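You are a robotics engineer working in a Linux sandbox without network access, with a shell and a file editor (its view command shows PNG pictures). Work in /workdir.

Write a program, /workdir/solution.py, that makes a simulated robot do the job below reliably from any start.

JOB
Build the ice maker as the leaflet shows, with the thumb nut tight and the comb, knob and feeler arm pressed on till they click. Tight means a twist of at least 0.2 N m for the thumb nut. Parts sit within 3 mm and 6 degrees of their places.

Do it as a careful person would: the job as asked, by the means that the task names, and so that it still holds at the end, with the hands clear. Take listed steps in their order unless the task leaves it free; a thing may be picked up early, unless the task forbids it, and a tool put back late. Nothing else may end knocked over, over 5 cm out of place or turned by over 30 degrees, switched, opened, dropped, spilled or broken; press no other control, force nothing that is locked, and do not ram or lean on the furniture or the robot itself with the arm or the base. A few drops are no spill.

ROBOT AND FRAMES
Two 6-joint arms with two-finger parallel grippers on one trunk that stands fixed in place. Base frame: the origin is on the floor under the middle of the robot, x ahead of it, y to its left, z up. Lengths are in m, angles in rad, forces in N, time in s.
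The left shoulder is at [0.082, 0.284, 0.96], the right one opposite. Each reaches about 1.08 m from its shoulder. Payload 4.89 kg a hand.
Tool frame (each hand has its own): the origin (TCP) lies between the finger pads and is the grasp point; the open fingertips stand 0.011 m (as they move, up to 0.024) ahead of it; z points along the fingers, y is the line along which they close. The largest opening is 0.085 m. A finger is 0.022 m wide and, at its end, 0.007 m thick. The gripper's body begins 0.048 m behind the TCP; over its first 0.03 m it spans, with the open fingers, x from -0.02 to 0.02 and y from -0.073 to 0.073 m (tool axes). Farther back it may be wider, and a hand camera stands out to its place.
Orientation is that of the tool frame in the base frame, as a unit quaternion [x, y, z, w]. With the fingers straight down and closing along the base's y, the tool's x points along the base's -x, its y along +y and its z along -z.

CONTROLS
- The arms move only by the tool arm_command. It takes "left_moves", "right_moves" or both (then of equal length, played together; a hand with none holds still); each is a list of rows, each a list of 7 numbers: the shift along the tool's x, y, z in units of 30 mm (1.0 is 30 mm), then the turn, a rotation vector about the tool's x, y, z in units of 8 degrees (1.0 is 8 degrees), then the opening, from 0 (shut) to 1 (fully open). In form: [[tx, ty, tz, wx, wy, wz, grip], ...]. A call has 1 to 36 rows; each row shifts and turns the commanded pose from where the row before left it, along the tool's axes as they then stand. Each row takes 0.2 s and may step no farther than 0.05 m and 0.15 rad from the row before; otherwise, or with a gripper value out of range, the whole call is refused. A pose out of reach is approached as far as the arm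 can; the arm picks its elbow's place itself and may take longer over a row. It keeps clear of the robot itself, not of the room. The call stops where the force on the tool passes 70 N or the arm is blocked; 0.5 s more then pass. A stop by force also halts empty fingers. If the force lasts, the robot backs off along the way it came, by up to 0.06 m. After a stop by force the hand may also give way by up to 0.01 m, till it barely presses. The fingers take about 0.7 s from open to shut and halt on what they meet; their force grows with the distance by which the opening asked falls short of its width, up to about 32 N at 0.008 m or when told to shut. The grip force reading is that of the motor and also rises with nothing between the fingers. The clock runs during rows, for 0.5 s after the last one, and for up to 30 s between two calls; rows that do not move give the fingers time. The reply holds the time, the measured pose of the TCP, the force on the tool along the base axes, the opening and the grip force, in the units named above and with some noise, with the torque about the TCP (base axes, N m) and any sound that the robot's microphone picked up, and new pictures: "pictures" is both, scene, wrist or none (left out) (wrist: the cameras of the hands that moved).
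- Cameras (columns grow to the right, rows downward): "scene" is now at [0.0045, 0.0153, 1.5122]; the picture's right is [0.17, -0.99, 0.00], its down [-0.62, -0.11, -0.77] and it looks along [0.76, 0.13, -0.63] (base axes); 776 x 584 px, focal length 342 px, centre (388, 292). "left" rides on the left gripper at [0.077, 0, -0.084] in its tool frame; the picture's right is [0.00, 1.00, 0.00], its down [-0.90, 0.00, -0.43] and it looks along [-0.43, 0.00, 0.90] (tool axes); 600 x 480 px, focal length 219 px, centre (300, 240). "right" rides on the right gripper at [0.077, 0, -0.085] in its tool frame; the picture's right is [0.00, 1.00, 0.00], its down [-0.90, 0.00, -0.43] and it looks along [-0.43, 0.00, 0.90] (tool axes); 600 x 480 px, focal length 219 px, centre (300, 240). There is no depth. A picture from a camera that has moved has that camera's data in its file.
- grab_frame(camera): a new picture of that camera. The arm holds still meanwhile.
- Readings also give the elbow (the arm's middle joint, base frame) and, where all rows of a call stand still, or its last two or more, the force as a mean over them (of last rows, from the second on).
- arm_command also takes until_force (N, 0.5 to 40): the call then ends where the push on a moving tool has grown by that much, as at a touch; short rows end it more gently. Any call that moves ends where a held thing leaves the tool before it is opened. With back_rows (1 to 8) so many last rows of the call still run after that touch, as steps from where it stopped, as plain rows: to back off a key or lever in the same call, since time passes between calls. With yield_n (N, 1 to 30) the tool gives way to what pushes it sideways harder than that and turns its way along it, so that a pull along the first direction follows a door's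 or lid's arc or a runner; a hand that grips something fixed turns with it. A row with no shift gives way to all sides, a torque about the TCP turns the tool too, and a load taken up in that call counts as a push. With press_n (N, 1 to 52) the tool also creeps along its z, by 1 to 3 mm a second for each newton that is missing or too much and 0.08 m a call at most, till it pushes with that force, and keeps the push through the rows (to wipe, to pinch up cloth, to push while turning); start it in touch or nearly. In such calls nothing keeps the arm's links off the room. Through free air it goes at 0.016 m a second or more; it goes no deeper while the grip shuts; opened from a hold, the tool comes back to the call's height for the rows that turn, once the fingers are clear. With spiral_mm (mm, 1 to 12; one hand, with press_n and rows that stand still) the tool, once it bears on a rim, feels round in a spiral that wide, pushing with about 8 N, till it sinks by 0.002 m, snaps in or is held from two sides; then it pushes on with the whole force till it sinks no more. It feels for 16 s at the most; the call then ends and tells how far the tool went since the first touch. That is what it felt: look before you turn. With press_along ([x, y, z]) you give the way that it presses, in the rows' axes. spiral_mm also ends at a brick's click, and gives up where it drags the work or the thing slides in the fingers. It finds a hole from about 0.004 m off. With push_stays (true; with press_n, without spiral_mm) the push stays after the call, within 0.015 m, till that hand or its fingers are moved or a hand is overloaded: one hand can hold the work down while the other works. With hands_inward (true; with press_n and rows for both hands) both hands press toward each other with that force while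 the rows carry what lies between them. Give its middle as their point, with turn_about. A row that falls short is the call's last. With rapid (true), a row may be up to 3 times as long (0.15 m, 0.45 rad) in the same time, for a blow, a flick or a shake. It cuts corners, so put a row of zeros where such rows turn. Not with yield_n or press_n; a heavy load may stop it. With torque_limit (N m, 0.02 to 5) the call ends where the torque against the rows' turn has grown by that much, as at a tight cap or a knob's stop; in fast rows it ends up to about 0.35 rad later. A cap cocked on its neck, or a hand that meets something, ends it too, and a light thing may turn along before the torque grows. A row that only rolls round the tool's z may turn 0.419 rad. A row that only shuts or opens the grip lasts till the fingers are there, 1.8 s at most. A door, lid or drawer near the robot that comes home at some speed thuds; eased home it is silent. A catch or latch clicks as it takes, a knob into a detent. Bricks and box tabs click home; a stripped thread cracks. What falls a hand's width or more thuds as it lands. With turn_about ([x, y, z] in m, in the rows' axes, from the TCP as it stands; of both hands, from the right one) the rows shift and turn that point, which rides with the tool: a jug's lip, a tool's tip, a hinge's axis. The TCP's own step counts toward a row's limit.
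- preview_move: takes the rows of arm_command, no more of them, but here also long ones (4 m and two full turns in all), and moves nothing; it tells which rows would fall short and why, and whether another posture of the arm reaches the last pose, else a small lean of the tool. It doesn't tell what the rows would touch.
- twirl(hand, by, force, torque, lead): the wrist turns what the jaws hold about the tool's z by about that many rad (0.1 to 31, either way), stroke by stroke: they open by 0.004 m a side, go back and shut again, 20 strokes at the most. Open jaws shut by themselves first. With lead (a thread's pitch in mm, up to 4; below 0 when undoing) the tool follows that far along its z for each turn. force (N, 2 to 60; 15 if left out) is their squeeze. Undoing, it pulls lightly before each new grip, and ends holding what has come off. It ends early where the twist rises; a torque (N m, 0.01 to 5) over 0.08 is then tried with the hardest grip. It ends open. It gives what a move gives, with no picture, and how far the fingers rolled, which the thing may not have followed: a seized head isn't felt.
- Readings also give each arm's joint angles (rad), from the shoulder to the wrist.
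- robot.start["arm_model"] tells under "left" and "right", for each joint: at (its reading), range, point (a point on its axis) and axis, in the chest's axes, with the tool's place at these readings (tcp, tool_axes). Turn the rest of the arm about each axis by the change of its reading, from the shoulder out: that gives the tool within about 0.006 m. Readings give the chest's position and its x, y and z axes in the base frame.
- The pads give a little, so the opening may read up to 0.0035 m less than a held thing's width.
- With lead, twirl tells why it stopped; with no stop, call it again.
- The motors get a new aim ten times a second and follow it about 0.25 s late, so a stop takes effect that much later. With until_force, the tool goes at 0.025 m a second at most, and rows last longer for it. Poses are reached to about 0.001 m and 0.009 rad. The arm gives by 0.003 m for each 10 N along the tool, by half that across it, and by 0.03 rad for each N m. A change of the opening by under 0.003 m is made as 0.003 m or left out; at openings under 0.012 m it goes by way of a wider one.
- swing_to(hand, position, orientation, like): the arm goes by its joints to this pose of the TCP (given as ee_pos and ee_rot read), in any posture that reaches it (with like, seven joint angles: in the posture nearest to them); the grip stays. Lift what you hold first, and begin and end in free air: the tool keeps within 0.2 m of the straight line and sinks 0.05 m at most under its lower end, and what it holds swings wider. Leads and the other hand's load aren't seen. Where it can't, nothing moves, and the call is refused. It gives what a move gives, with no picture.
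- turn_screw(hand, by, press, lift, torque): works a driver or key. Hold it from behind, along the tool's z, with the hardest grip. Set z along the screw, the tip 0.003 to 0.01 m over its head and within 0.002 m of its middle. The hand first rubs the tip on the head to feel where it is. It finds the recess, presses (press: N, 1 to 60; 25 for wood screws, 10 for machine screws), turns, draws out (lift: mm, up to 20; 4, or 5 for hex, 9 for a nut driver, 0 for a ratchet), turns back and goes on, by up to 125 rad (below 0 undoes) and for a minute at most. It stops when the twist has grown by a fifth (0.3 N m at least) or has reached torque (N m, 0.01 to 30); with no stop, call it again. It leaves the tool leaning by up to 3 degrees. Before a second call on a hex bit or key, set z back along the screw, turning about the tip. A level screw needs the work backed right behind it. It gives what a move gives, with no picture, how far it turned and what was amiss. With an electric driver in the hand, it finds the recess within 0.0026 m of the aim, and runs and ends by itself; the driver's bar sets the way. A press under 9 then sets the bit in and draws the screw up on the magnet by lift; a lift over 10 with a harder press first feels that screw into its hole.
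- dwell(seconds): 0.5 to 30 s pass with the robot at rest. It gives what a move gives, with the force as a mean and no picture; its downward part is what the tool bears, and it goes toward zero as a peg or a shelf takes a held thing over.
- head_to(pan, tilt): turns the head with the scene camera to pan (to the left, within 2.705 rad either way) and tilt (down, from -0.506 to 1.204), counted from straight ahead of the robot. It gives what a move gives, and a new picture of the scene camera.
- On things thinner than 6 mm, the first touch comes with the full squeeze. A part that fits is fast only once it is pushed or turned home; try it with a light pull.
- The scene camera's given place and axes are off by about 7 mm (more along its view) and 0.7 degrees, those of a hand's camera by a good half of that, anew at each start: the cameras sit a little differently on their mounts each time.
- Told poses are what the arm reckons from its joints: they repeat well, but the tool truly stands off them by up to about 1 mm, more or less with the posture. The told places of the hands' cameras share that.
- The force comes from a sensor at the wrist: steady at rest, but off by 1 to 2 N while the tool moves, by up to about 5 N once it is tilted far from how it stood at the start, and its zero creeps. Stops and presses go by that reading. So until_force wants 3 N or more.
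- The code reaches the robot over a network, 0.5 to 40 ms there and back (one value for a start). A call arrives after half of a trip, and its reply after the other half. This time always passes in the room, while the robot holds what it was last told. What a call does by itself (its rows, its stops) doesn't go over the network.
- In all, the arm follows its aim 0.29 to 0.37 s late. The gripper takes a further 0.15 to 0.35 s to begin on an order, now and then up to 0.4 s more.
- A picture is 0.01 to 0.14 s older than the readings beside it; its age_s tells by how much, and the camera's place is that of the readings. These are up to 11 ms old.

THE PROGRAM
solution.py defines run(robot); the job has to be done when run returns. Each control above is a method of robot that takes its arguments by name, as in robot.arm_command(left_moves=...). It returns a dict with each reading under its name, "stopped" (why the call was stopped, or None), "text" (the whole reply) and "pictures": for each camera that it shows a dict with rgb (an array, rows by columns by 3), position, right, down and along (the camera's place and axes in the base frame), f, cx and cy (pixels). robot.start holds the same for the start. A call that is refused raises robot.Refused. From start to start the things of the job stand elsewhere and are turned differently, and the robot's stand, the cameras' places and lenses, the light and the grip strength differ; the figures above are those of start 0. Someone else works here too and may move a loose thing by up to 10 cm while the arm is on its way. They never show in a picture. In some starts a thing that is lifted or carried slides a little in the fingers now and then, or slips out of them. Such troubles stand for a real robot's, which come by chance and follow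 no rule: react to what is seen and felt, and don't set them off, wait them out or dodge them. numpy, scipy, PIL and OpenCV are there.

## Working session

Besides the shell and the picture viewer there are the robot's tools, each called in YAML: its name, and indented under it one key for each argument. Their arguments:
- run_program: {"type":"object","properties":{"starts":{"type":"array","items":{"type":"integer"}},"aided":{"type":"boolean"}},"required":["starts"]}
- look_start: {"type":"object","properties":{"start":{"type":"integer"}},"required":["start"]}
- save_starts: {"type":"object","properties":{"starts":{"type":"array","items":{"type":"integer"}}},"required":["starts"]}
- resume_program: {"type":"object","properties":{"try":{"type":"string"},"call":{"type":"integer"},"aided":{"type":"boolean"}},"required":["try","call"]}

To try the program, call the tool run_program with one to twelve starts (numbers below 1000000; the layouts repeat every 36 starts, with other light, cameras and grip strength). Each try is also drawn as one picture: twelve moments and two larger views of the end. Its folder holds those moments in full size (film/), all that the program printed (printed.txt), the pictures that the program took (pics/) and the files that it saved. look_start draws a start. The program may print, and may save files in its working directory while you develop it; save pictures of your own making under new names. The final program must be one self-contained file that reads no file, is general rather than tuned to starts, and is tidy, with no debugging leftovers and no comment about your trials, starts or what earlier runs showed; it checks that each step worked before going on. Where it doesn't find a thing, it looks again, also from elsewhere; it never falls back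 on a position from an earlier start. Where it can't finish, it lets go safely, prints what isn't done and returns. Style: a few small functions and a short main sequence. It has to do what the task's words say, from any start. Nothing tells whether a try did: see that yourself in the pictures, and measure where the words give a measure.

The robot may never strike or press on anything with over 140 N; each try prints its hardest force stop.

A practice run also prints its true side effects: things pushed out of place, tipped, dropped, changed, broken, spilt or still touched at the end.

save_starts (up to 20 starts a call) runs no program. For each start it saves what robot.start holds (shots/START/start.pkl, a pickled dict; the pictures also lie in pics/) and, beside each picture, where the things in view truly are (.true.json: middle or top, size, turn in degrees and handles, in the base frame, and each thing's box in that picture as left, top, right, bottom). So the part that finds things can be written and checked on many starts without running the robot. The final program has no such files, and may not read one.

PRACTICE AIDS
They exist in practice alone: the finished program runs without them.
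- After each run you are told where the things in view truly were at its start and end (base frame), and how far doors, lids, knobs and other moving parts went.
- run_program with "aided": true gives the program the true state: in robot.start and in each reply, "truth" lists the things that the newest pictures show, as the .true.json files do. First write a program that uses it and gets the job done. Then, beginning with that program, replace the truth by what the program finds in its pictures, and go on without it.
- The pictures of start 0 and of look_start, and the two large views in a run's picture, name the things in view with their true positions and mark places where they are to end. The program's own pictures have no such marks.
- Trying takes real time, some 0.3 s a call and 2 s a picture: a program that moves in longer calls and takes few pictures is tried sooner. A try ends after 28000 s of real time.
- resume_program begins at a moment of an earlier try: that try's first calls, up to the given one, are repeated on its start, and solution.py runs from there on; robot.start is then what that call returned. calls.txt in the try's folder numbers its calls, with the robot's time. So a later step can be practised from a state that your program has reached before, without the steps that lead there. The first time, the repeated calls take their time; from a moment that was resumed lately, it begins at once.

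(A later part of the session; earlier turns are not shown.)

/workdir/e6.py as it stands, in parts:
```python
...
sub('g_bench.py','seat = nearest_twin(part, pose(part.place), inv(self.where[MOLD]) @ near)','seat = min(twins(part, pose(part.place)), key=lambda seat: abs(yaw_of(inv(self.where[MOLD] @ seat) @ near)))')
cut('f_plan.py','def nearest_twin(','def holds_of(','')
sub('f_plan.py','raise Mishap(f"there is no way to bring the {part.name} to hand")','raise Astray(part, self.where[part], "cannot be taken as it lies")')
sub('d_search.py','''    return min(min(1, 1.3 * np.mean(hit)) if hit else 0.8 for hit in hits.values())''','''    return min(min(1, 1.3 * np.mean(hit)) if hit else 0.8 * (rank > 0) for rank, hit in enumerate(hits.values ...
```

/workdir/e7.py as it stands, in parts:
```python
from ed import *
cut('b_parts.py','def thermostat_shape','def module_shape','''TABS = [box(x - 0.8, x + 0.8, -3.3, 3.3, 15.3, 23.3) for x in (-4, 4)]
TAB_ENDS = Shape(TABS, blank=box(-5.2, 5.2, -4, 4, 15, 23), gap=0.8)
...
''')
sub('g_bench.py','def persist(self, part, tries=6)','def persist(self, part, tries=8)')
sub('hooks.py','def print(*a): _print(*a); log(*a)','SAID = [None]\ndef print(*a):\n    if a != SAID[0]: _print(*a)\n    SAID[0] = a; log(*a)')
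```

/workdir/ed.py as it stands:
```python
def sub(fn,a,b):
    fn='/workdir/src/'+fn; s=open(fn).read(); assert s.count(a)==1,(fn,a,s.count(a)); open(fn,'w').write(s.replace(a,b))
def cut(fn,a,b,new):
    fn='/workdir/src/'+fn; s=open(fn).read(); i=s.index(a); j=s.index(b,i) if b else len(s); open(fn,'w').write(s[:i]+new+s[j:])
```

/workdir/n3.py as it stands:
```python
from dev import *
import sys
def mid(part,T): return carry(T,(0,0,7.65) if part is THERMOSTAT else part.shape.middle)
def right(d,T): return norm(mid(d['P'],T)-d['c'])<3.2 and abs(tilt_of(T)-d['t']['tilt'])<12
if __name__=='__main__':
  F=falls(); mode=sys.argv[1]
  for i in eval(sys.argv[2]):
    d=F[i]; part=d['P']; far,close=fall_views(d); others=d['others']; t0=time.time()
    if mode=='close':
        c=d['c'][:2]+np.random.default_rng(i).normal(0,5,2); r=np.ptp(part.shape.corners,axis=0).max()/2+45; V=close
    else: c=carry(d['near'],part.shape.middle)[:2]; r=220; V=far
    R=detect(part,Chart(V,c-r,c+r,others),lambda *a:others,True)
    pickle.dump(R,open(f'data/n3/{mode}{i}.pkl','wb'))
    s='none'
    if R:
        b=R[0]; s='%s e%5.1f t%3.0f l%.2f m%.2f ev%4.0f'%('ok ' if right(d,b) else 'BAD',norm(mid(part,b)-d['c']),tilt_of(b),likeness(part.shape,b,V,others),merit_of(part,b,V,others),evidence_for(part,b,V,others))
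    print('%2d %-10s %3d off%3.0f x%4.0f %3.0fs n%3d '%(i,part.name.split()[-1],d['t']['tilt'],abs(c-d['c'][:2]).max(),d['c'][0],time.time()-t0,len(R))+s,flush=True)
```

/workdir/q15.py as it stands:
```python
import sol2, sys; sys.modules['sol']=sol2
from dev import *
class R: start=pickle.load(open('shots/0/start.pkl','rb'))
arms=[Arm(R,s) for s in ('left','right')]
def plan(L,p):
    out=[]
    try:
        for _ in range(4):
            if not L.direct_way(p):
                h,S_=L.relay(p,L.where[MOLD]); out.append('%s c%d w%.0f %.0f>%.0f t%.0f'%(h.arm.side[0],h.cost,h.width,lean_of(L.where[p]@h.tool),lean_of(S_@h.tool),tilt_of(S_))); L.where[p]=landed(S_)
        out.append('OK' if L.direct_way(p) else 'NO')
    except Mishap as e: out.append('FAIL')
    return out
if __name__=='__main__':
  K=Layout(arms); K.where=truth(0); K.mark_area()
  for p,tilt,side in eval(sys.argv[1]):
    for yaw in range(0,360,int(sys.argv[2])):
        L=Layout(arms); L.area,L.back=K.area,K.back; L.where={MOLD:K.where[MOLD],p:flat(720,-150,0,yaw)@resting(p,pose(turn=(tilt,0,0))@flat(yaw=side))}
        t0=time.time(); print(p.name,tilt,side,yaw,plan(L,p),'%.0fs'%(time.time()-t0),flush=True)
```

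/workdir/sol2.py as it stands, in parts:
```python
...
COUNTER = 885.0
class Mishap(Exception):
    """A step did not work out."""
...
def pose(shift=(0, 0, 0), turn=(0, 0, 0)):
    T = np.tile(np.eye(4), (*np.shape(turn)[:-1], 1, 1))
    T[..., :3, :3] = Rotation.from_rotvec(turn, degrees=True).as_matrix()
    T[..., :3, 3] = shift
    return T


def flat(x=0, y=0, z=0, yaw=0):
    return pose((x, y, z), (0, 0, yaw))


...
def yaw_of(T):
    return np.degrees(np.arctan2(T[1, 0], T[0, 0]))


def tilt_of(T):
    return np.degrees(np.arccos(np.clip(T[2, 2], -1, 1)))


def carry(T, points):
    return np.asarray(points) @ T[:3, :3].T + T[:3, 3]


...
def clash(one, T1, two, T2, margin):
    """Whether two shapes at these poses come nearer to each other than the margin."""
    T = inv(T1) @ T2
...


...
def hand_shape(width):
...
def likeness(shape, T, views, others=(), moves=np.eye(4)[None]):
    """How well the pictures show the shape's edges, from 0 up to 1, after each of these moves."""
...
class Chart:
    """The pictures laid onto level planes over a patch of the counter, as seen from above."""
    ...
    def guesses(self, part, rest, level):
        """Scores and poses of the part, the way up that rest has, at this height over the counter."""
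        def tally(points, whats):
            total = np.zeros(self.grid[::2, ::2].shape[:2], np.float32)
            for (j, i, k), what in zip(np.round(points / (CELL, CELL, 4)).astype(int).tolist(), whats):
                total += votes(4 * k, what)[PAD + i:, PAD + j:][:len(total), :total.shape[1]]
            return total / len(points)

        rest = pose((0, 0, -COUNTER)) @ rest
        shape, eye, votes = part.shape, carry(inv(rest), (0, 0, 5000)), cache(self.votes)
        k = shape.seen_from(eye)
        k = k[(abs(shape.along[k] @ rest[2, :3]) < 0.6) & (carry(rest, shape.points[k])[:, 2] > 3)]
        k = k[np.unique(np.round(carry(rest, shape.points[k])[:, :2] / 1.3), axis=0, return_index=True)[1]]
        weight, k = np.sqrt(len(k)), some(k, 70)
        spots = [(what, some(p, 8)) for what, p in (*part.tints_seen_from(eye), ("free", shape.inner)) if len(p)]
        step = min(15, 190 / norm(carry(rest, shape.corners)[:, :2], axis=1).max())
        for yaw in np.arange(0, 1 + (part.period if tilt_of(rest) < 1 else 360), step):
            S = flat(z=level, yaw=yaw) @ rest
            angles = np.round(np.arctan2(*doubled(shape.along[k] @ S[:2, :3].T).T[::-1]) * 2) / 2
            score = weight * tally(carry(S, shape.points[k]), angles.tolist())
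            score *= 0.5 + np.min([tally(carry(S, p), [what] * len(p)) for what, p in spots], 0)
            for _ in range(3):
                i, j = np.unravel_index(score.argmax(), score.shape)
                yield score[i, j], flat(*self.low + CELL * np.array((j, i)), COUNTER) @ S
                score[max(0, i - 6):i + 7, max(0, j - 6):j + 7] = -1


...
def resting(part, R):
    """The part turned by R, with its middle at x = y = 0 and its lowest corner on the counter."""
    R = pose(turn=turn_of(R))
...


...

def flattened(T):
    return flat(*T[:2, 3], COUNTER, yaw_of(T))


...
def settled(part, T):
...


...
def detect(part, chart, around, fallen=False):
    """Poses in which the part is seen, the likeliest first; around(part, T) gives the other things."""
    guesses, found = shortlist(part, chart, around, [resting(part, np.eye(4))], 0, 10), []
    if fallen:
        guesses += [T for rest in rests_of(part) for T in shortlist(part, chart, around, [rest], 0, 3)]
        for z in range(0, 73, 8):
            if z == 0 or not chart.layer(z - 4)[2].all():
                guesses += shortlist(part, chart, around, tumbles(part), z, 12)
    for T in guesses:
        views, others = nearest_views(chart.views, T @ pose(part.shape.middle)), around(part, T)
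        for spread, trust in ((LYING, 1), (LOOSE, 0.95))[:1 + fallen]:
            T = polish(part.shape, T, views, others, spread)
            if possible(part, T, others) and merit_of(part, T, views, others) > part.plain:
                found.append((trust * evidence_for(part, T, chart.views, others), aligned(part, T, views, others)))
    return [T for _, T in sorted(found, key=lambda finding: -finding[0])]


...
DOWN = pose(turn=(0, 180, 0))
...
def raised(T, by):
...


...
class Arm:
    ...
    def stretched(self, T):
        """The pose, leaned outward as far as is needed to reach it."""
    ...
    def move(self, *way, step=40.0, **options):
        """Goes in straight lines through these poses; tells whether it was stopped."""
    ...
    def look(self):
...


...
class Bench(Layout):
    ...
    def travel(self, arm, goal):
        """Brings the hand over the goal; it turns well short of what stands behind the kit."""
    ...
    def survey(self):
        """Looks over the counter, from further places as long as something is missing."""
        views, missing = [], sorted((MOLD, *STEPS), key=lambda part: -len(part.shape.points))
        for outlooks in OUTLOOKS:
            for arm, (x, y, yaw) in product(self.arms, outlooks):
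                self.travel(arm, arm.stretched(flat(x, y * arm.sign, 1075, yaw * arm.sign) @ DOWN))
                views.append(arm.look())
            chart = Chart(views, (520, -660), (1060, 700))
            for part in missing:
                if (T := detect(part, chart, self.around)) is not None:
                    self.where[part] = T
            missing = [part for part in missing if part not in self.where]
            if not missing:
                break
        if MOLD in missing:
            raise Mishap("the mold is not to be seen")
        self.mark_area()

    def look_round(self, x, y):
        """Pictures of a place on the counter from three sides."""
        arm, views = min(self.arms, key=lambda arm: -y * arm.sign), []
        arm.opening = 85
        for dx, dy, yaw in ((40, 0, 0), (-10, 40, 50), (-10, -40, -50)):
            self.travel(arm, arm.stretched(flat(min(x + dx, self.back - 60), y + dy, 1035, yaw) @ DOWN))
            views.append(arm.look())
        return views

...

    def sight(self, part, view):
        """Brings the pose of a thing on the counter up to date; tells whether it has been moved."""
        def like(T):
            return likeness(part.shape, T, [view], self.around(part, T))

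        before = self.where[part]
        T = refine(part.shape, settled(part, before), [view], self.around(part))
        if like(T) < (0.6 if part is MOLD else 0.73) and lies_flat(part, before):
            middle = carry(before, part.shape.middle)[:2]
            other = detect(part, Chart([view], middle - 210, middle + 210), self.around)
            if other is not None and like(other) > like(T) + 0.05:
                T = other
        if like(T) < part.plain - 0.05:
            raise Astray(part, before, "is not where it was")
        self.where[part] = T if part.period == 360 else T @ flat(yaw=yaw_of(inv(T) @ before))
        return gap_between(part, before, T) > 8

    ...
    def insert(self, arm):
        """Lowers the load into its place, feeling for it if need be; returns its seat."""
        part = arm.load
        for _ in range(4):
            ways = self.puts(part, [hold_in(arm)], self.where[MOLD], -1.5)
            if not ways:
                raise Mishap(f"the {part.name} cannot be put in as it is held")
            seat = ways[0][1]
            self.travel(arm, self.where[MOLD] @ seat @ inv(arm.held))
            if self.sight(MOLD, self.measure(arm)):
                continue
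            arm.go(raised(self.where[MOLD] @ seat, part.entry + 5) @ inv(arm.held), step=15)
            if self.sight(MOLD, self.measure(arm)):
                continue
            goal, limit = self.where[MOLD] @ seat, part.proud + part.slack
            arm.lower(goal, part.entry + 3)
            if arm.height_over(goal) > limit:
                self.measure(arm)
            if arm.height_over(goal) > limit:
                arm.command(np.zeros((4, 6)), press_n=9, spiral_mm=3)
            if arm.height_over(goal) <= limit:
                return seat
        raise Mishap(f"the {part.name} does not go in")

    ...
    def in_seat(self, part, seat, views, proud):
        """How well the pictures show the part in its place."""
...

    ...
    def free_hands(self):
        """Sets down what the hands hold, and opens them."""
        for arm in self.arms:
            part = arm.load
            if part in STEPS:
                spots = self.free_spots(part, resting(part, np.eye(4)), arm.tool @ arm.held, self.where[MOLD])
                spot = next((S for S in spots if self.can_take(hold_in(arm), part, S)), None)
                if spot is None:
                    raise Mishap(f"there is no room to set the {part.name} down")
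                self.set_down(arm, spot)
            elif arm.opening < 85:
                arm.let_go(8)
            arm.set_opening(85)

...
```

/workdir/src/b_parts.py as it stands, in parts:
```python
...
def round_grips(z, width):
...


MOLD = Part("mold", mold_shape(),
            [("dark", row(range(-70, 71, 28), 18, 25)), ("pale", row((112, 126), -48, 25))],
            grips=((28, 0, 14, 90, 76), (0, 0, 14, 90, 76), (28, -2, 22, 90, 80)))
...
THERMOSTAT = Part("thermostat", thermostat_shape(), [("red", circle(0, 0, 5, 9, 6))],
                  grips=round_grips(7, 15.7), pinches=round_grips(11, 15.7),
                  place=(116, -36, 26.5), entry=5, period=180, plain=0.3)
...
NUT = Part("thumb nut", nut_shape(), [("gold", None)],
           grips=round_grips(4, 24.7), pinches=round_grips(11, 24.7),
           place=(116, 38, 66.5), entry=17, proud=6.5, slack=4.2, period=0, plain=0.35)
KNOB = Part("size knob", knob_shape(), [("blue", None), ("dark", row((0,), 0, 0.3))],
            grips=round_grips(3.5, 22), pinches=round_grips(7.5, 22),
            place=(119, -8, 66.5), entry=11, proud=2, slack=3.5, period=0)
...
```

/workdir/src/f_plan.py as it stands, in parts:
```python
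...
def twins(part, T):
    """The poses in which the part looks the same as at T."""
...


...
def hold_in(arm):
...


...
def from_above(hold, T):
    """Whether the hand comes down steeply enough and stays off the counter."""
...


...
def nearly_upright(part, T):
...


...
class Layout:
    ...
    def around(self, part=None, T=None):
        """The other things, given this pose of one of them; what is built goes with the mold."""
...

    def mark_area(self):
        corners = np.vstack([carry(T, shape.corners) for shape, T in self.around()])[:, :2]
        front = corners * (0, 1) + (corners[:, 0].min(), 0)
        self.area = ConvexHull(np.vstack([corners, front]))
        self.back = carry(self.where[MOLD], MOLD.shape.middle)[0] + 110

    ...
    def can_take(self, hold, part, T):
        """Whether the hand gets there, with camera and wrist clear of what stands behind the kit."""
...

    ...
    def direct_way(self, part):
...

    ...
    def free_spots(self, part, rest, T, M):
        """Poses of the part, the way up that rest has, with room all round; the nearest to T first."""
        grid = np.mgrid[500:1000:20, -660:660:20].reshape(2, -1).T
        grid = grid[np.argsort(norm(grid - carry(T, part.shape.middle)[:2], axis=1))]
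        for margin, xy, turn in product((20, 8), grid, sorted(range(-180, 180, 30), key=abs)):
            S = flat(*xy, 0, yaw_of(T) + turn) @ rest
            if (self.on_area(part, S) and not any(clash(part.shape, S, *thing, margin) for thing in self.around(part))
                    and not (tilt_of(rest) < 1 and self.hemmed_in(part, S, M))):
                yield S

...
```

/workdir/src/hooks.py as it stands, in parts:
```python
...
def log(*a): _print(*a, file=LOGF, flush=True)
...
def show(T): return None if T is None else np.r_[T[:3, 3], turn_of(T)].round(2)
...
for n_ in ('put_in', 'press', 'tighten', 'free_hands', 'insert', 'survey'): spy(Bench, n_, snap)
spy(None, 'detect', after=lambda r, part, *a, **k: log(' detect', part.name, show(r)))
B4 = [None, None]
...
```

```bash
cd /workdir && cat > e.py <<'E'
from ed import *
sub('b_parts.py','''pinches=round_grips(7.5, 22)''','''pinches=round_grips(10, 22) + round_grips(4.5, 22)''')
sub('b_parts.py','''pinches=round_grips(11, 24.7)''','''pinches=round_grips(11.5, 24.7) + round_grips(7.5, 24.7)''')
sub('b_parts.py','''pinches=round_grips(11, 15.7)''','''pinches=round_grips(12, 15.7)''')
sub('d_search.py','[rest], 0, 3)]','[rest], 0, 4)]')
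sub('g_bench.py','''            for part in missing:
                if (T := detect(part, chart, self.around)) is not None:
                    self.where[part] = T
''','''            for part in missing:
                if found := detect(part, chart, self.around):
                    self.where[part] = found[0]
''')
cut('g_bench.py','    def look_round','    def sight','''    def look_round(self, place, height):
        """Pictures of a place on the counter from three sides, from this height or as near to it as is free."""
        arm, views = min(self.arms, key=lambda arm: -place[1] * arm.sign), []
        arm.opening = 85
        for yaw in (0, 60, -60):
            tool = flat(*place, COUNTER + height, yaw) @ pose((height / 4, 0, 0)) @ DOWN
            tool[0, 3] = min(tool[0, 3], self.back - 65)
            while any(clash(hand_shape(85), arm.stretched(tool), *thing, 15) for thing in self.around()):
                tool = raised(tool, 10)
            self.travel(arm, arm.stretched(tool))
            arm.move(arm.stretched(tool), until_force=5)
            views.append(arm.look())
        return views

    def search(self, part, place, height, reach):
        """Pictures of a place, and the poses in which they show the part within reach of it."""
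        views, fallen = self.look_round(place, height), part is not MOLD
        chart = Chart(views, place - reach, place + reach, self.around(part) if fallen else ())
        return views, detect(part, chart, self.around, fallen)

    def confirm(self, part, T):
        """Takes a close look at what seems to be the part; tells whether it is."""
        self.where[part] = T
        views, found = self.search(part, middle_of(part, T), 65, part.shape.size.max() / 2 + 45)
        if found and likeness(part.shape, found[0], views, self.around(part, found[0])) > part.plain + 0.12:
            self.where[part] = settled(part, found[0])
            return True
        if part is not MOLD:
            del self.where[part]
        return False

    def hunt(self, part, near):
        """Looks for a thing, first near the given pose and then all over the counter."""
        self.built.pop(part, None)
        seat = min(twins(part, pose(part.place)), key=lambda seat: abs(yaw_of(inv(self.where[MOLD] @ seat) @ near)))
        start, low, high = middle_of(part, near), self.area.min_bound[1], self.area.max_bound[1]
        places = [np.array((self.back - 160, y)) for y in np.linspace(low + 50, high - 50, 4)]
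        for place in (start, *sorted(places, key=lambda place: norm(place - start))):
            views, found = self.search(part, place, 150, 220)
            rival = likeness(part.shape, found[0], views, self.around(part)) - 0.07 if found else 0
            if part is not MOLD and self.in_seat(part, seat, views, part.proud) > max(part.plain, rival):
                self.where.pop(part, None)
                self.built[part] = seat
                return
            if any(self.confirm(part, T) for T in apart(part, found)[:3]):
                return
        raise Mishap(f"the {part.name} is not to be seen")

''')
sub('g_bench.py','''            middle = carry(before, part.shape.middle)[:2]
            other = detect(part, Chart([view], middle - 210, middle + 210), self.around)
            if other is not None and like(other) > like(T) + 0.05:
                T = other
''','''            middle = middle_of(part, before)
            found = detect(part, Chart([view], middle - 210, middle + 210), self.around)
            if found and like(found[0]) > like(T) + 0.05:
                T = found[0]
''')
sub('d_search.py','''def flattened(T):''','''def middle_of(part, T):
    return carry(T, part.shape.middle)[:2]


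def apart(part, poses):
    """The first of these poses in each place."""
    middles = np.array([middle_of(part, T) for T in poses])
    return [T for i, T in enumerate(poses) if (norm(middles[:i] - middles[i], axis=1) > 35).all()]


def flattened(T):''')
sub('f_plan.py','norm(grid - carry(T, part.shape.middle)[:2], axis=1)','norm(grid - middle_of(part, T), axis=1)')
sub('f_plan.py','carry(self.where[MOLD], MOLD.shape.middle)[0] + 110','middle_of(MOLD, self.where[MOLD])[0] + 110')
sub('g_bench.py','''        for _ in range(3):
            if not self.direct_way(part):''','''        for _ in range(4):
            if not self.direct_way(part):''')
sub('g_bench.py','tries=8','tries=12')
sub('g_bench.py','''                spots = self.free_spots(part, resting(part, np.eye(4)), arm.tool @ arm.held, self.where[MOLD])
                spot = next((S for S in spots if self.can_take(hold_in(arm), part, S)), None)
''','''                T, hold = arm.tool @ arm.held, hold_in(arm)
                rests = resting(part, np.eye(4)), nearly_upright(part, T), resting(part, T)
                spot = next((S for rest in rests if from_above(hold, rest)
                             for S in self.free_spots(part, rest, T, self.where[MOLD])
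                             if self.can_take(hold, part, S)), None)
''')
sub('hooks.py',"log(' detect', part.name, show(r)))","log(' detect', part.name, len(r), *[(show(T), round(tilt_of(T))) for T in r[:1]]))")
E
python e.py; cat src/[a-h]_*.py > sol2.py; OMP_NUM_THREADS=1 timeout 560 python q15.py "[(NUT,180,0),(KNOB,180,0),(KNOB,90,0),(THERMOSTAT,90,40)]" 120; cat oc0.txt oc1.txt | wc -l
```

```text
thumb nut 180 0 0 ['r c370 w25 40>50 t90', 'r c370 w25 40>50 t0', 'OK'] 19s
thumb nut 180 0 120 ['l c370 w25 40>50 t90', 'r c325 w25 20>48 t22', 'OK'] 12s
thumb nut 180 0 240 ['r c370 w25 40>50 t90', 'r c402 w25 40>50 t0', 'OK'] 12s
size knob 180 0 0 ['r c370 w22 40>50 t90', 'r c370 w22 50>40 t0', 'OK'] 20s
size knob 180 0 120 ['l c370 w22 40>50 t90', 'r c325 w22 20>48 t22', 'OK'] 11s
size knob 180 0 240 ['r c370 w22 40>50 t90', 'r c370 w22 50>40 t0', 'OK'] 12s
size knob 90 0 0 ['r c370 w22 50>40 t0', 'OK'] 5s
size knob 90 0 120 ['l c370 w22 25>49 t22', 'OK'] 4s
size knob 90 0 240 ['r c370 w22 50>40 t0', 'OK'] 4s
thermostat 90 40 0 ['r c370 w16 21>48 t22', 'OK'] 6s
thermostat 90 40 120 ['l c370 w16 21>48 t22', 'OK'] 1s
thermostat 90 40 240 ['r c434 w16 50>18 t22', 'OK'] 1s
38
```

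```bash
cd /workdir; ps aux | grep n3.py | grep -v grep; cat oc?.txt | tail -100; echo; cat of?.txt | tail -100; wc -l src/*
```

```text
 0 arm         90 off  1 x 765  87s n 33 ok  e  1.1 t 90 l0.68 m0.68 ev 347
 1 rake        90 off  4 x 699 130s n 20 ok  e  0.6 t 90 l0.85 m0.85 ev 932
 2 knob       180 off  3 x 791  14s n 31 ok  e  0.4 t180 l0.90 m0.90 ev  98
 3 comb       180 off 13 x 922  74s n 17 ok  e  1.4 t180 l0.80 m0.80 ev 870
 4 cover      180 off  3 x 832  20s n 15 ok  e  0.4 t180 l0.86 m0.86 ev 652
 5 thermostat  90 off  7 x 963  14s n 66 ok  e  0.8 t 90 l0.66 m0.66 ev  89
 6 arm          0 off  9 x 707  67s n 29 ok  e  0.6 t  0 l0.75 m0.73 ev 383
 7 comb       174 off  1 x 746 105s n 19 ok  e  0.9 t174 l0.80 m0.80 ev 950
 8 knob        87 off  9 x 998   7s n 38 ok  e  0.9 t 86 l0.87 m0.87 ev  94
 9 cup         90 off  4 x 731  91s n  6 ok  e  1.3 t 90 l0.66 m0.66 ev 284
10 cover        0 off  6 x 842  25s n  8 ok  e  0.7 t  0 l0.93 m0.93 ev 544
11 thermostat  90 off  7 x 763  36s n 78 ok  e  0.8 t 93 l0.54 m0.54 ev  74
12 rake        90 off  5 x 744  96s n 31 ok  e  0.9 t 90 l0.81 m0.81 ev 896
13 knob         0 off 15 x 674  15s n 20 ok  e  0.9 t  0 l0.86 m0.72 ev  83
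14 comb         0 off  5 x 812  40s n 28 ok  e  1.0 t  0 l0.86 m0.86 ev 744
15 cup         75 off  7 x 660  47s n  8 ok  e  0.4 t 76 l0.76 m0.76 ev 349
16 thermostat  90 off  3 x 665  16s n 71 ok  e  0.9 t 90 l0.54 m0.54 ev  77
17 arm          0 off  6 x 684 111s n 37 ok  e  0.6 t  0 l0.79 m0.79 ev 471
46 nut          0 off  6 x1053   6s n 49 ok  e  1.6 t  9 l0.75 m0.75 ev  83
47 knob        90 off  3 x 772   5s n 35 ok  e  0.6 t 90 l0.78 m0.78 ev  92
48 rake        90 off  7 x 730  91s n 13 ok  e  0.5 t 90 l0.72 m0.65 ev 685
49 arm          0 off  7 x 778  77s n 44 ok  e  0.1 t  0 l0.74 m0.74 ev 420
50 comb        90 off  2 x 859  30s n  8 ok  e  1.3 t 98 l0.55 m0.55 ev 309
51 thermostat  90 off  3 x 843  15s n 56 ok  e  0.8 t 90 l0.57 m0.57 ev  92
52 cover        0 off  4 x 849  69s n  8 ok  e  0.7 t  0 l0.91 m0.91 ev 508
53 module      90 off  4 x 840  27s n  4 ok  e  0.9 t 90 l0.63 m0.45 ev 148
54 module      90 off  5 x 793  71s n  8 ok  e  0.6 t 90 l0.71 m0.58 ev 191
55 cup         90 off 15 x 852  27s n 12 ok  e  0.7 t 90 l0.73 m0.73 ev 264
56 nut         50 off  4 x 757  18s n 50 ok  e  0.9 t 45 l0.83 m0.83 ev 117
57 rake        90 off  2 x 642  98s n 14 ok  e  1.0 t 90 l0.82 m0.82 ev 905
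58 thermostat  90 off  3 x 735  29s n 65 ok  e  0.6 t 93 l0.62 m0.62 ev  79
59 comb       180 off  8 x 735 141s n 19 ok  e  0.9 t180 l0.86 m0.86 ev1052
60 module       0 off  5 x 682  44s n 16 ok  e  1.6 t  0 l0.85 m0.79 ev 335
61 cover      180 off  5 x 823  34s n 17 ok  e  1.2 t180 l0.89 m0.89 ev 736
62 knob        87 off  7 x 682   8s n 19 ok  e  1.1 t 88 l0.82 m0.82 ev 101
63 rake        90 off 12 x 696  95s n 23 ok  e  0.5 t 90 l0.82 m0.82 ev 943
64 cup         57 off  3 x 861  34s n 13 ok  e  0.8 t 57 l0.78 m0.78 ev 295
65 arm         91 off  6 x 599  35s n  5 BAD e  4.4 t 90 l0.51 m0.51 ev 200

  172 src/a_geometry.py
  143 src/b_parts.py
  193 src/c_vision.py
  207 src/d_search.py
  148 src/e_arm.py
  213 src/f_plan.py
  321 src/g_bench.py
   16 src/h_main.py
   61 src/hooks.py
 1474 totalcat: 'of?.txt': No such file or directory
```

```bash
cd /workdir; cat mk.sh; cat src/a_geometry* src/b_parts*
```

```text
#!/bin/bash
cd /workdir; cat src/[a-h]_*.py > sol.py
if [ "$1" = final ]; then cp sol.py solution.py; elif [ -n "$1" ]; then cat sol.py src/hooks.py $2 > solution.py; fi
"""Builds the ice maker of the leaflet, part by part.

Every part is found by laying a model of its edges on the hand cameras' pictures. It is then
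gripped from above, measured again in the fingers, lowered into its place and checked.
Lengths are in mm and angles in degrees; a pose is a 4 x 4 matrix.
"""
from contextlib import suppress
from dataclasses import dataclass
from functools import cache, cached_property
from itertools import product

import cv2
import numpy as np
from numpy.linalg import inv, norm
from scipy.spatial import ConvexHull
from scipy.spatial.transform import Rotation

COUNTER = 885.0


class Mishap(Exception):
    """A step did not work out."""


class Moved(Mishap):
    """A thing was found again in another place."""


class Astray(Mishap):
    """A thing has to be looked for, first of all near this pose."""

    def __init__(self, part, near, what):
        super().__init__(f"the {part.name} {what}")
        self.part, self.near = part, near


# ---------------------------------------------------------------- poses and solids

def pose(shift=(0, 0, 0), turn=(0, 0, 0)):
    T = np.tile(np.eye(4), (*np.shape(turn)[:-1], 1, 1))
    T[..., :3, :3] = Rotation.from_rotvec(turn, degrees=True).as_matrix()
    T[..., :3, 3] = shift
    return T


def flat(x=0, y=0, z=0, yaw=0):
    return pose((x, y, z), (0, 0, yaw))


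def turn_of(T):
    return Rotation.from_matrix(T[:3, :3]).as_rotvec(degrees=True)


def yaw_of(T):
    return np.degrees(np.arctan2(T[1, 0], T[0, 0]))


def tilt_of(T):
    return np.degrees(np.arccos(np.clip(T[2, 2], -1, 1)))


def carry(T, points):
    return np.asarray(points) @ T[:3, :3].T + T[:3, 3]


def unit(v):
    return v / (norm(v, axis=-1, keepdims=True) + 1e-12)


def oblong(x0, x1, y0, y1, z):
    return np.array([(x0, y0, z), (x1, y0, z), (x1, y1, z), (x0, y1, z)], float)


def circle(x, y, r, z, corners=32):
    a = np.arange(corners) * 2 * np.pi / corners
    return np.c_[x + r * np.cos(a), y + r * np.sin(a), np.full(corners, z)]


def box(x0, x1, y0, y1, z0, z1):
    return oblong(x0, x1, y0, y1, z0), oblong(x0, x1, y0, y1, z1)


def disc(x, y, r, z0, z1):
    return circle(x, y, r, z0), circle(x, y, r, z1)


def slab(x0, x1, outline):
    return tuple(np.array([(x, y, z) for y, z in outline], float) for x in (x0, x1))


class Shape:
    """Convex prisms and level marks on them, with points strung along their edges."""

    def __init__(self, solids, marks=(), blank=None, gap=2.0):
        planes, edges, self.first = [], [], []
        for low, high in solids:
            low2, high2 = np.roll(low, -1, 0), np.roll(high, -1, 0)
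            cap = unit(np.cross(low[1] - low[0], low[2] - low[1]))
            normals = np.vstack([unit(np.cross(low2 - low, high - low)), cap, cap])
            on = np.vstack([low, low[0], high[0]])
            normals *= np.sign(((on - (low + high).mean(0) / 2) * normals).sum(1))[:, None]
            self.first.append(len(planes))
            planes += list(np.c_[normals, (normals * on).sum(1)])
            side = normals[:-2]
            for a, b, other in ((low, low2, normals[-2]), (high, high2, normals[-1]),
                                (low, high, np.roll(side, 1, 0))):
                edges.append(np.stack([a, b, side, other + 0 * side], 1))
        for mark in marks:
            out = 0 * mark + (0, 0, 1 if mark[0, 2] else -1)
            edges.append(np.stack([mark, np.roll(mark, -1, 0), out, out], 1))
        self.planes, edges = np.array(planes), np.vstack(edges)
        self.corners = np.vstack([np.vstack(solid) for solid in solids])
        self.middle = (self.corners.min(0) + self.corners.max(0)) / 2
        self.size = np.ptp(self.corners, axis=0)

        counts = np.maximum(1, norm(edges[:, 1] - edges[:, 0], axis=1) / gap).round().astype(int)
        a, b, n1, n2 = np.repeat(edges, counts, 0).transpose(1, 0, 2)
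        points = a + (b - a) * np.concatenate([(np.arange(n) + 0.5) / n for n in counts])[:, None]
        bend = (n1 * n2).sum(1)
        beyond = [self.holds(points + 0.4 * way) for way in (n1 + n2, n1 - n2, n2 - n1)]
        keep = (beyond[0] == beyond[1]) & (beyond[0] == beyond[2]) | (bend > 0.85)
        if blank:
            keep &= ~Shape([blank], gap=99).holds(points)
        self.points, self.along = points[keep], unit(b - a)[keep]
        self.faces = n1[keep], n2[keep]
        self.inner = self.points - 1.2 * (n1 + n2)[keep]
        self.rounded = ((bend > 0.85) & (bend < 0.9999))[keep]

    def holds(self, points, margin=0.0):
        inside = (abs(points - self.middle) < self.size / 2 + margin).all(1)
        if inside.any():
            over = points[inside] @ self.planes[:, :3].T - self.planes[:, 3]
            inside[inside] = (np.maximum.reduceat(over, self.first, 1) < margin).any(1)
        return inside

    def hides(self, points, eye):
        rate = (eye - points) @ self.planes[:, :3].T + 1e-12
        cut = (self.planes[:, 3] - 0.15 - points @ self.planes[:, :3].T) / rate
        enter = np.maximum.reduceat(np.where(rate < 0, cut, 0), self.first, 1)
        leave = np.minimum.reduceat(np.where(rate > 0, cut, 1), self.first, 1)
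        return (enter < leave).any(1)

    def seen_from(self, eye):
        one, two = (((eye - self.points) * face).sum(1) > 0 for face in self.faces)
        k = np.flatnonzero(np.where(self.rounded, one != two, one | two))
        return k[~self.hides(self.points[k], eye)]


def clash(one, T1, two, T2, margin):
    """Whether two shapes at these poses come nearer to each other than the margin."""
    T = inv(T1) @ T2
    return one.holds(carry(T, two.points), margin).any() or two.holds(carry(inv(T), one.points), margin).any()


def tip_length(width):
    """How far the fingertips stand ahead of the TCP; they swing forward as they close."""
    return np.sqrt(57 ** 2 - (width / 2 - 6.3) ** 2) - 33.2


@cache
def hand_shape(width):
    h, tip = width / 2, tip_length(width)
    solids = [box(-21, 21, -45, 45, -80, -47), box(-38, 38, -45, 45, -200, -78)]
    for s in (1, -1):
        solids += [box(-11.2, 11.2, s * h, s * (h + 6.7), tip - 38, tip),
                   box(-8.5, 8.5, s * (h + 6.7), s * (h + 13.5), tip - 38, tip - 5.5),
                   slab(-19, 19, [(s * (h - 1), tip - 37), (s * (h + 15), tip - 36),
                                  (s * (h + 33), tip - 46), (s * 70, -78), (s * 4, -78)])]
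    return Shape(solids, gap=3)


CAMERA = Shape([box(38, 105, -15, 15, -128, -86)], gap=5)


# ---------------------------------------------------------------- the kit

@dataclass(eq=False)
class Part:
    name: str
    shape: Shape
    tints: list                 # (colour, points that show it); no points stands for all over
    grips: tuple                # fingertips' x, y, z, the yaw of their closing line, the width held
    pinches: tuple = ()         # the same for two faces that can be taken from any side; no yaw: top and foot
    place: tuple = (0, 0, 0)    # of its origin, in the mold's frame
    entry: float = 0.0          # how far above its place it is clear of what it goes into
    proud: float = 0.0          # how far above its place it stops before it is pressed or screwed
    slack: float = 2.5          # how much higher than that it may stop and still be on its way in
    play: float = 12.0          # how much wider than the part the fingers open
    period: int = 360           # the turn after which it looks the same; 0 if it is round
    plain: float = 0.45         # the least merit at which it counts as seen

    def tints_seen_from(self, eye):
        for colour, points in self.tints:
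            points = self.shape.inner if points is None else points
            yield colour, points[~self.shape.hides(points + 8 * unit(eye - points), eye)]


def row(xs, y, z):
    return np.array([(x, y, z) for x in xs], float)


def mold_shape():
    solids = [box(-79, 79, -38, -33.7, 0, 35.5), box(-79, 79, 33, 38, 0, 45.7), box(-78, 78, -33, 32, 0, 16),
              box(-117.5, -86.5, -19.4, 19.4, 0, 35.7), box(85.3, 146.6, -55.7, 55.7, 0, 25),
              box(85.2, 106.6, -77.7, -55.8, 0, 25), box(93, 99, -70, -64, 25, 36.7),
              box(98.8, 139.2, -18.3, 26.3, 25, 30.7), disc(116, -36, 11.2, 25, 30.7),
              disc(116, 38, 4.8, 25, 63.5), disc(116, 38, 2.4, 63.5, 82.7)]
    for s in (1, -1):
        solids += [box(s * 79, s * 85, -38, 38, 0, 33.7), box(s * 46.4, s * 63.6, 38, 40.6, 29.7, 65.2)]
        solids += [slab(x, x + 6, [(s * 38, 33.7), (s * 38, 45.7), (s * 6.3, 45.7), (s * 4.4, 43.8),
                                   (s * 4.4, 33.7)]) for x in (-85, 79)]
    marks = [oblong(-114.9, -89.1, -16.8, 16.8, 35.7), oblong(100.6, 137.4, -16.5, 24.5, 30.7),
             circle(116, -36, 8.3, 30.7)]
    return Shape(solids, marks, blank=box(-80, 80, -35, 34, -1, 31))


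def rake_shape():
    blade = [(-6, 8.9), (6, 8.9), (6, 19.6), (2.1, 30.8), (-2.1, 30.8), (-6, 19.6)]
    return Shape([box(-78.4, 78.4, -6, 6, 0, 8.9), box(-85, -78.4, -4, 4, 0, 7.8),
                  box(78.4, 85, -4, 4, 0, 7.8), box(85, 98, -3.4, 3.4, 0, 6.7)]
                 + [slab(x - 2.1, x + 2.1, blade) for x in 19.7 * np.arange(-3.5, 4)])


def cup_shape():
    return Shape([box(-15, 15, -19, 19, 17, 45.9), box(-10.9, 10.9, -14.7, 14.7, 0, 17),
                  box(15, 29.1, -8, 8, 28.8, 30.8), box(15, 29.1, -8, -6, 30.8, 38.7),
                  box(15, 29.1, 6, 8, 30.8, 38.7)], [oblong(-12.8, 12.8, -16.8, 16.8, 45.9)])


def comb_shape():
    return Shape([box(-74.8, 74.8, -5.9, 5.9, 8, 16.8), box(-74.8, 74.8, -5.9, -2.8, 0, 8),
                  box(-74.8, 74.8, 2.8, 5.9, 0, 8)]
                 + [box(x - 4.9, x + 4.9, 5.9, 23.8, 14.5, 16.8) for x in 19.7 * np.arange(-3, 4)])


TABS = [box(x - 0.8, x + 0.8, -3.3, 3.3, 15.3, 23.3) for x in (-4, 4)]
TAB_ENDS = Shape(TABS, blank=box(-5.2, 5.2, -4, 4, 15, 23), gap=0.8)


def thermostat_shape():
    return Shape([disc(0, 0, 7.7, 0, 15.3), *TABS], [circle(0, 0, 7.7, 2.5)],
                 blank=box(-5.2, 5.2, -4, 4, 15, 18.5), gap=1.3)


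def module_shape():
    return Shape([box(-17.8, 17.8, -19.7, 19.7, 0, 35.8), disc(0, -12, 4.1, 35.8, 40.2),
                  disc(0, -12, 3, 40.2, 50.4), box(-26.8, -17.8, -12.4, 4.4, 17.4, 23.5),
                  box(-26.8, -17.8, -12.4, -8.5, 8.3, 17.4), box(-26.8, -17.8, 0.5, 4.4, 8.3, 17.4)],
                 [oblong(-15.1, 15.1, 3.7, 12.1, 35.8)])


def cover_shape():
    walls = [wall for s in (1, -1) for wall in (box(s * 25, s * 27, -52, 52, 0, 38.3),
                                                box(-25, 25, s * 50, s * 52, 0, 38.3))]
    return Shape([box(-27, 27, -52, 52, 38.3, 40.3), *walls],
                 [circle(0, 37.9, 3.3, 40.3), circle(3, -8.1, 4.6, 40.3)])


def nut_shape():
    return Shape([disc(0, 0, 12.3, 6.2, 16.8), disc(0, 0, 4.9, 0, 6.2)], [circle(0, 0, 3.1, 16.8)])


def knob_shape():
    return Shape([disc(0, 0, 11.1, 0, 13.6), (circle(0, 0, 11.1, 13.6), circle(0, 0, 10, 14.9))],
                 [circle(0, 0, 3, 0)])


def feeler_shape():
    return Shape([box(-7.9, 7.9, -7.9, 7.9, 0, 17.3), box(-105.5, -7.9, -2.8, 2.8, 0.5, 12.1),
                  box(-139.2, -105.5, -7.6, 7.6, 0, 11.7)])


def round_grips(z, width):
    return tuple((0, 0, z, yaw, width) for yaw in range(0, 180, 15))


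MOLD = Part("mold", mold_shape(),
            [("dark", row(range(-70, 71, 28), 18, 25)), ("pale", row((112, 126), -48, 25))],
            grips=((28, 0, 14, 90, 76), (0, 0, 14, 90, 76), (28, -2, 22, 90, 80)))
RAKE = Part("ejector rake", rake_shape(), [("pale", None), ("blue", row((90, 94), 0, 5))],
            grips=tuple((x, 0, 3, 90, 12) for x in (0, 39.4, -39.4)),
            pinches=(*((x, 0, 6, 90, 12) for x in (0, 39.4, -39.4)), *((0, y, 19.3, 0, 23.9) for y in (6.5, -6.5))),
            place=(0, 0, 34.5), entry=12, slack=5, plain=0.3)
CUP = Part("fill cup", cup_shape(), [("pale", None)],
           grips=((0, 0, 23, 90, 38),), pinches=((0, 0, 31, 90, 38), (7, 0, 33, 0, 44.1)),
           place=(-102, 0, 20.5), entry=16, slack=7)
COMB = Part("stripper comb", comb_shape(), [("blue", None)],
            grips=((0, 18.3, 12, 0, 49.5), *((x, 9, 3, 90, 29.7) for x in (0, 39.4, -39.4))),
            pinches=((0, 22, 15.6, 0, 49.5), (0, 14.5, 6.2, 0, 49.5), (0, 9, 13, 90, 29.7)),
            place=(0, -36, 28.5), entry=8, proud=1.5, play=3)
THERMOSTAT = Part("thermostat", thermostat_shape(), [("red", circle(0, 0, 5, 9, 6))],
                  grips=round_grips(7, 15.7), pinches=round_grips(12, 15.7),
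                  place=(116, -36, 26.5), entry=5, period=180, plain=0.3)
MODULE = Part("drive module", module_shape(), [("dark", None), ("pale", row((-8, 8), 7, 35))],
              grips=((0, 0, 25.5, 0, 36), (2, 0, 12, 90, 39.6)),
              pinches=((0, 0, 22, 90, 39.6), (0, 0, 29, 0, 36), (-4.5, -4, 19, 0, 44.6)),
              place=(119, 4, 26.5), entry=9, slack=3.5)
COVER = Part("head cover", cover_shape(), [("pale", None), ("dark", np.array([(0, 37.8, 40), (3, -8.1, 40)]))],
             grips=tuple((0, y, 23, 0, 54) for y in (0, 25, -25)),
             pinches=(*((0, y, 22, 0, 54) for y in (0, 35, -35)),
                      *((x, y, 20.2, None, 40.3) for x in (20, -20) for y in (45, -45))),
             place=(116, 0, 26.5), entry=57, play=8)
NUT = Part("thumb nut", nut_shape(), [("gold", None)],
           grips=round_grips(4, 24.7), pinches=round_grips(11.5, 24.7) + round_grips(7.5, 24.7),
           place=(116, 38, 66.5), entry=17, proud=6.5, slack=4.2, period=0, plain=0.35)
KNOB = Part("size knob", knob_shape(), [("blue", None), ("dark", row((0,), 0, 0.3))],
            grips=round_grips(3.5, 22), pinches=round_grips(10, 22) + round_grips(4.5, 22),
            place=(119, -8, 66.5), entry=11, proud=2, slack=3.5, period=0)
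FEELER = Part("feeler arm", feeler_shape(), [("pale", None)],
              grips=((-29, 0, 2.5, 90, 5.6), (-70, 0, 2.5, 90, 5.6)),
              pinches=((0, 0, 10, 90, 15.8), (-50, 0, 7, 90, 5.6), (-122, 0, 7, 90, 15.2),
                       *((0, y, z, 0, 15.8) for y in (4.8, -4.8) for z in (14.3, -1.5))),
              place=(96, -67, 26), entry=11, proud=2, slack=3.5, play=11)
STEPS = (RAKE, CUP, COMB, THERMOSTAT, MODULE, COVER, NUT, KNOB, FEELER)
CLICKING = (COMB, KNOB, FEELER)
```

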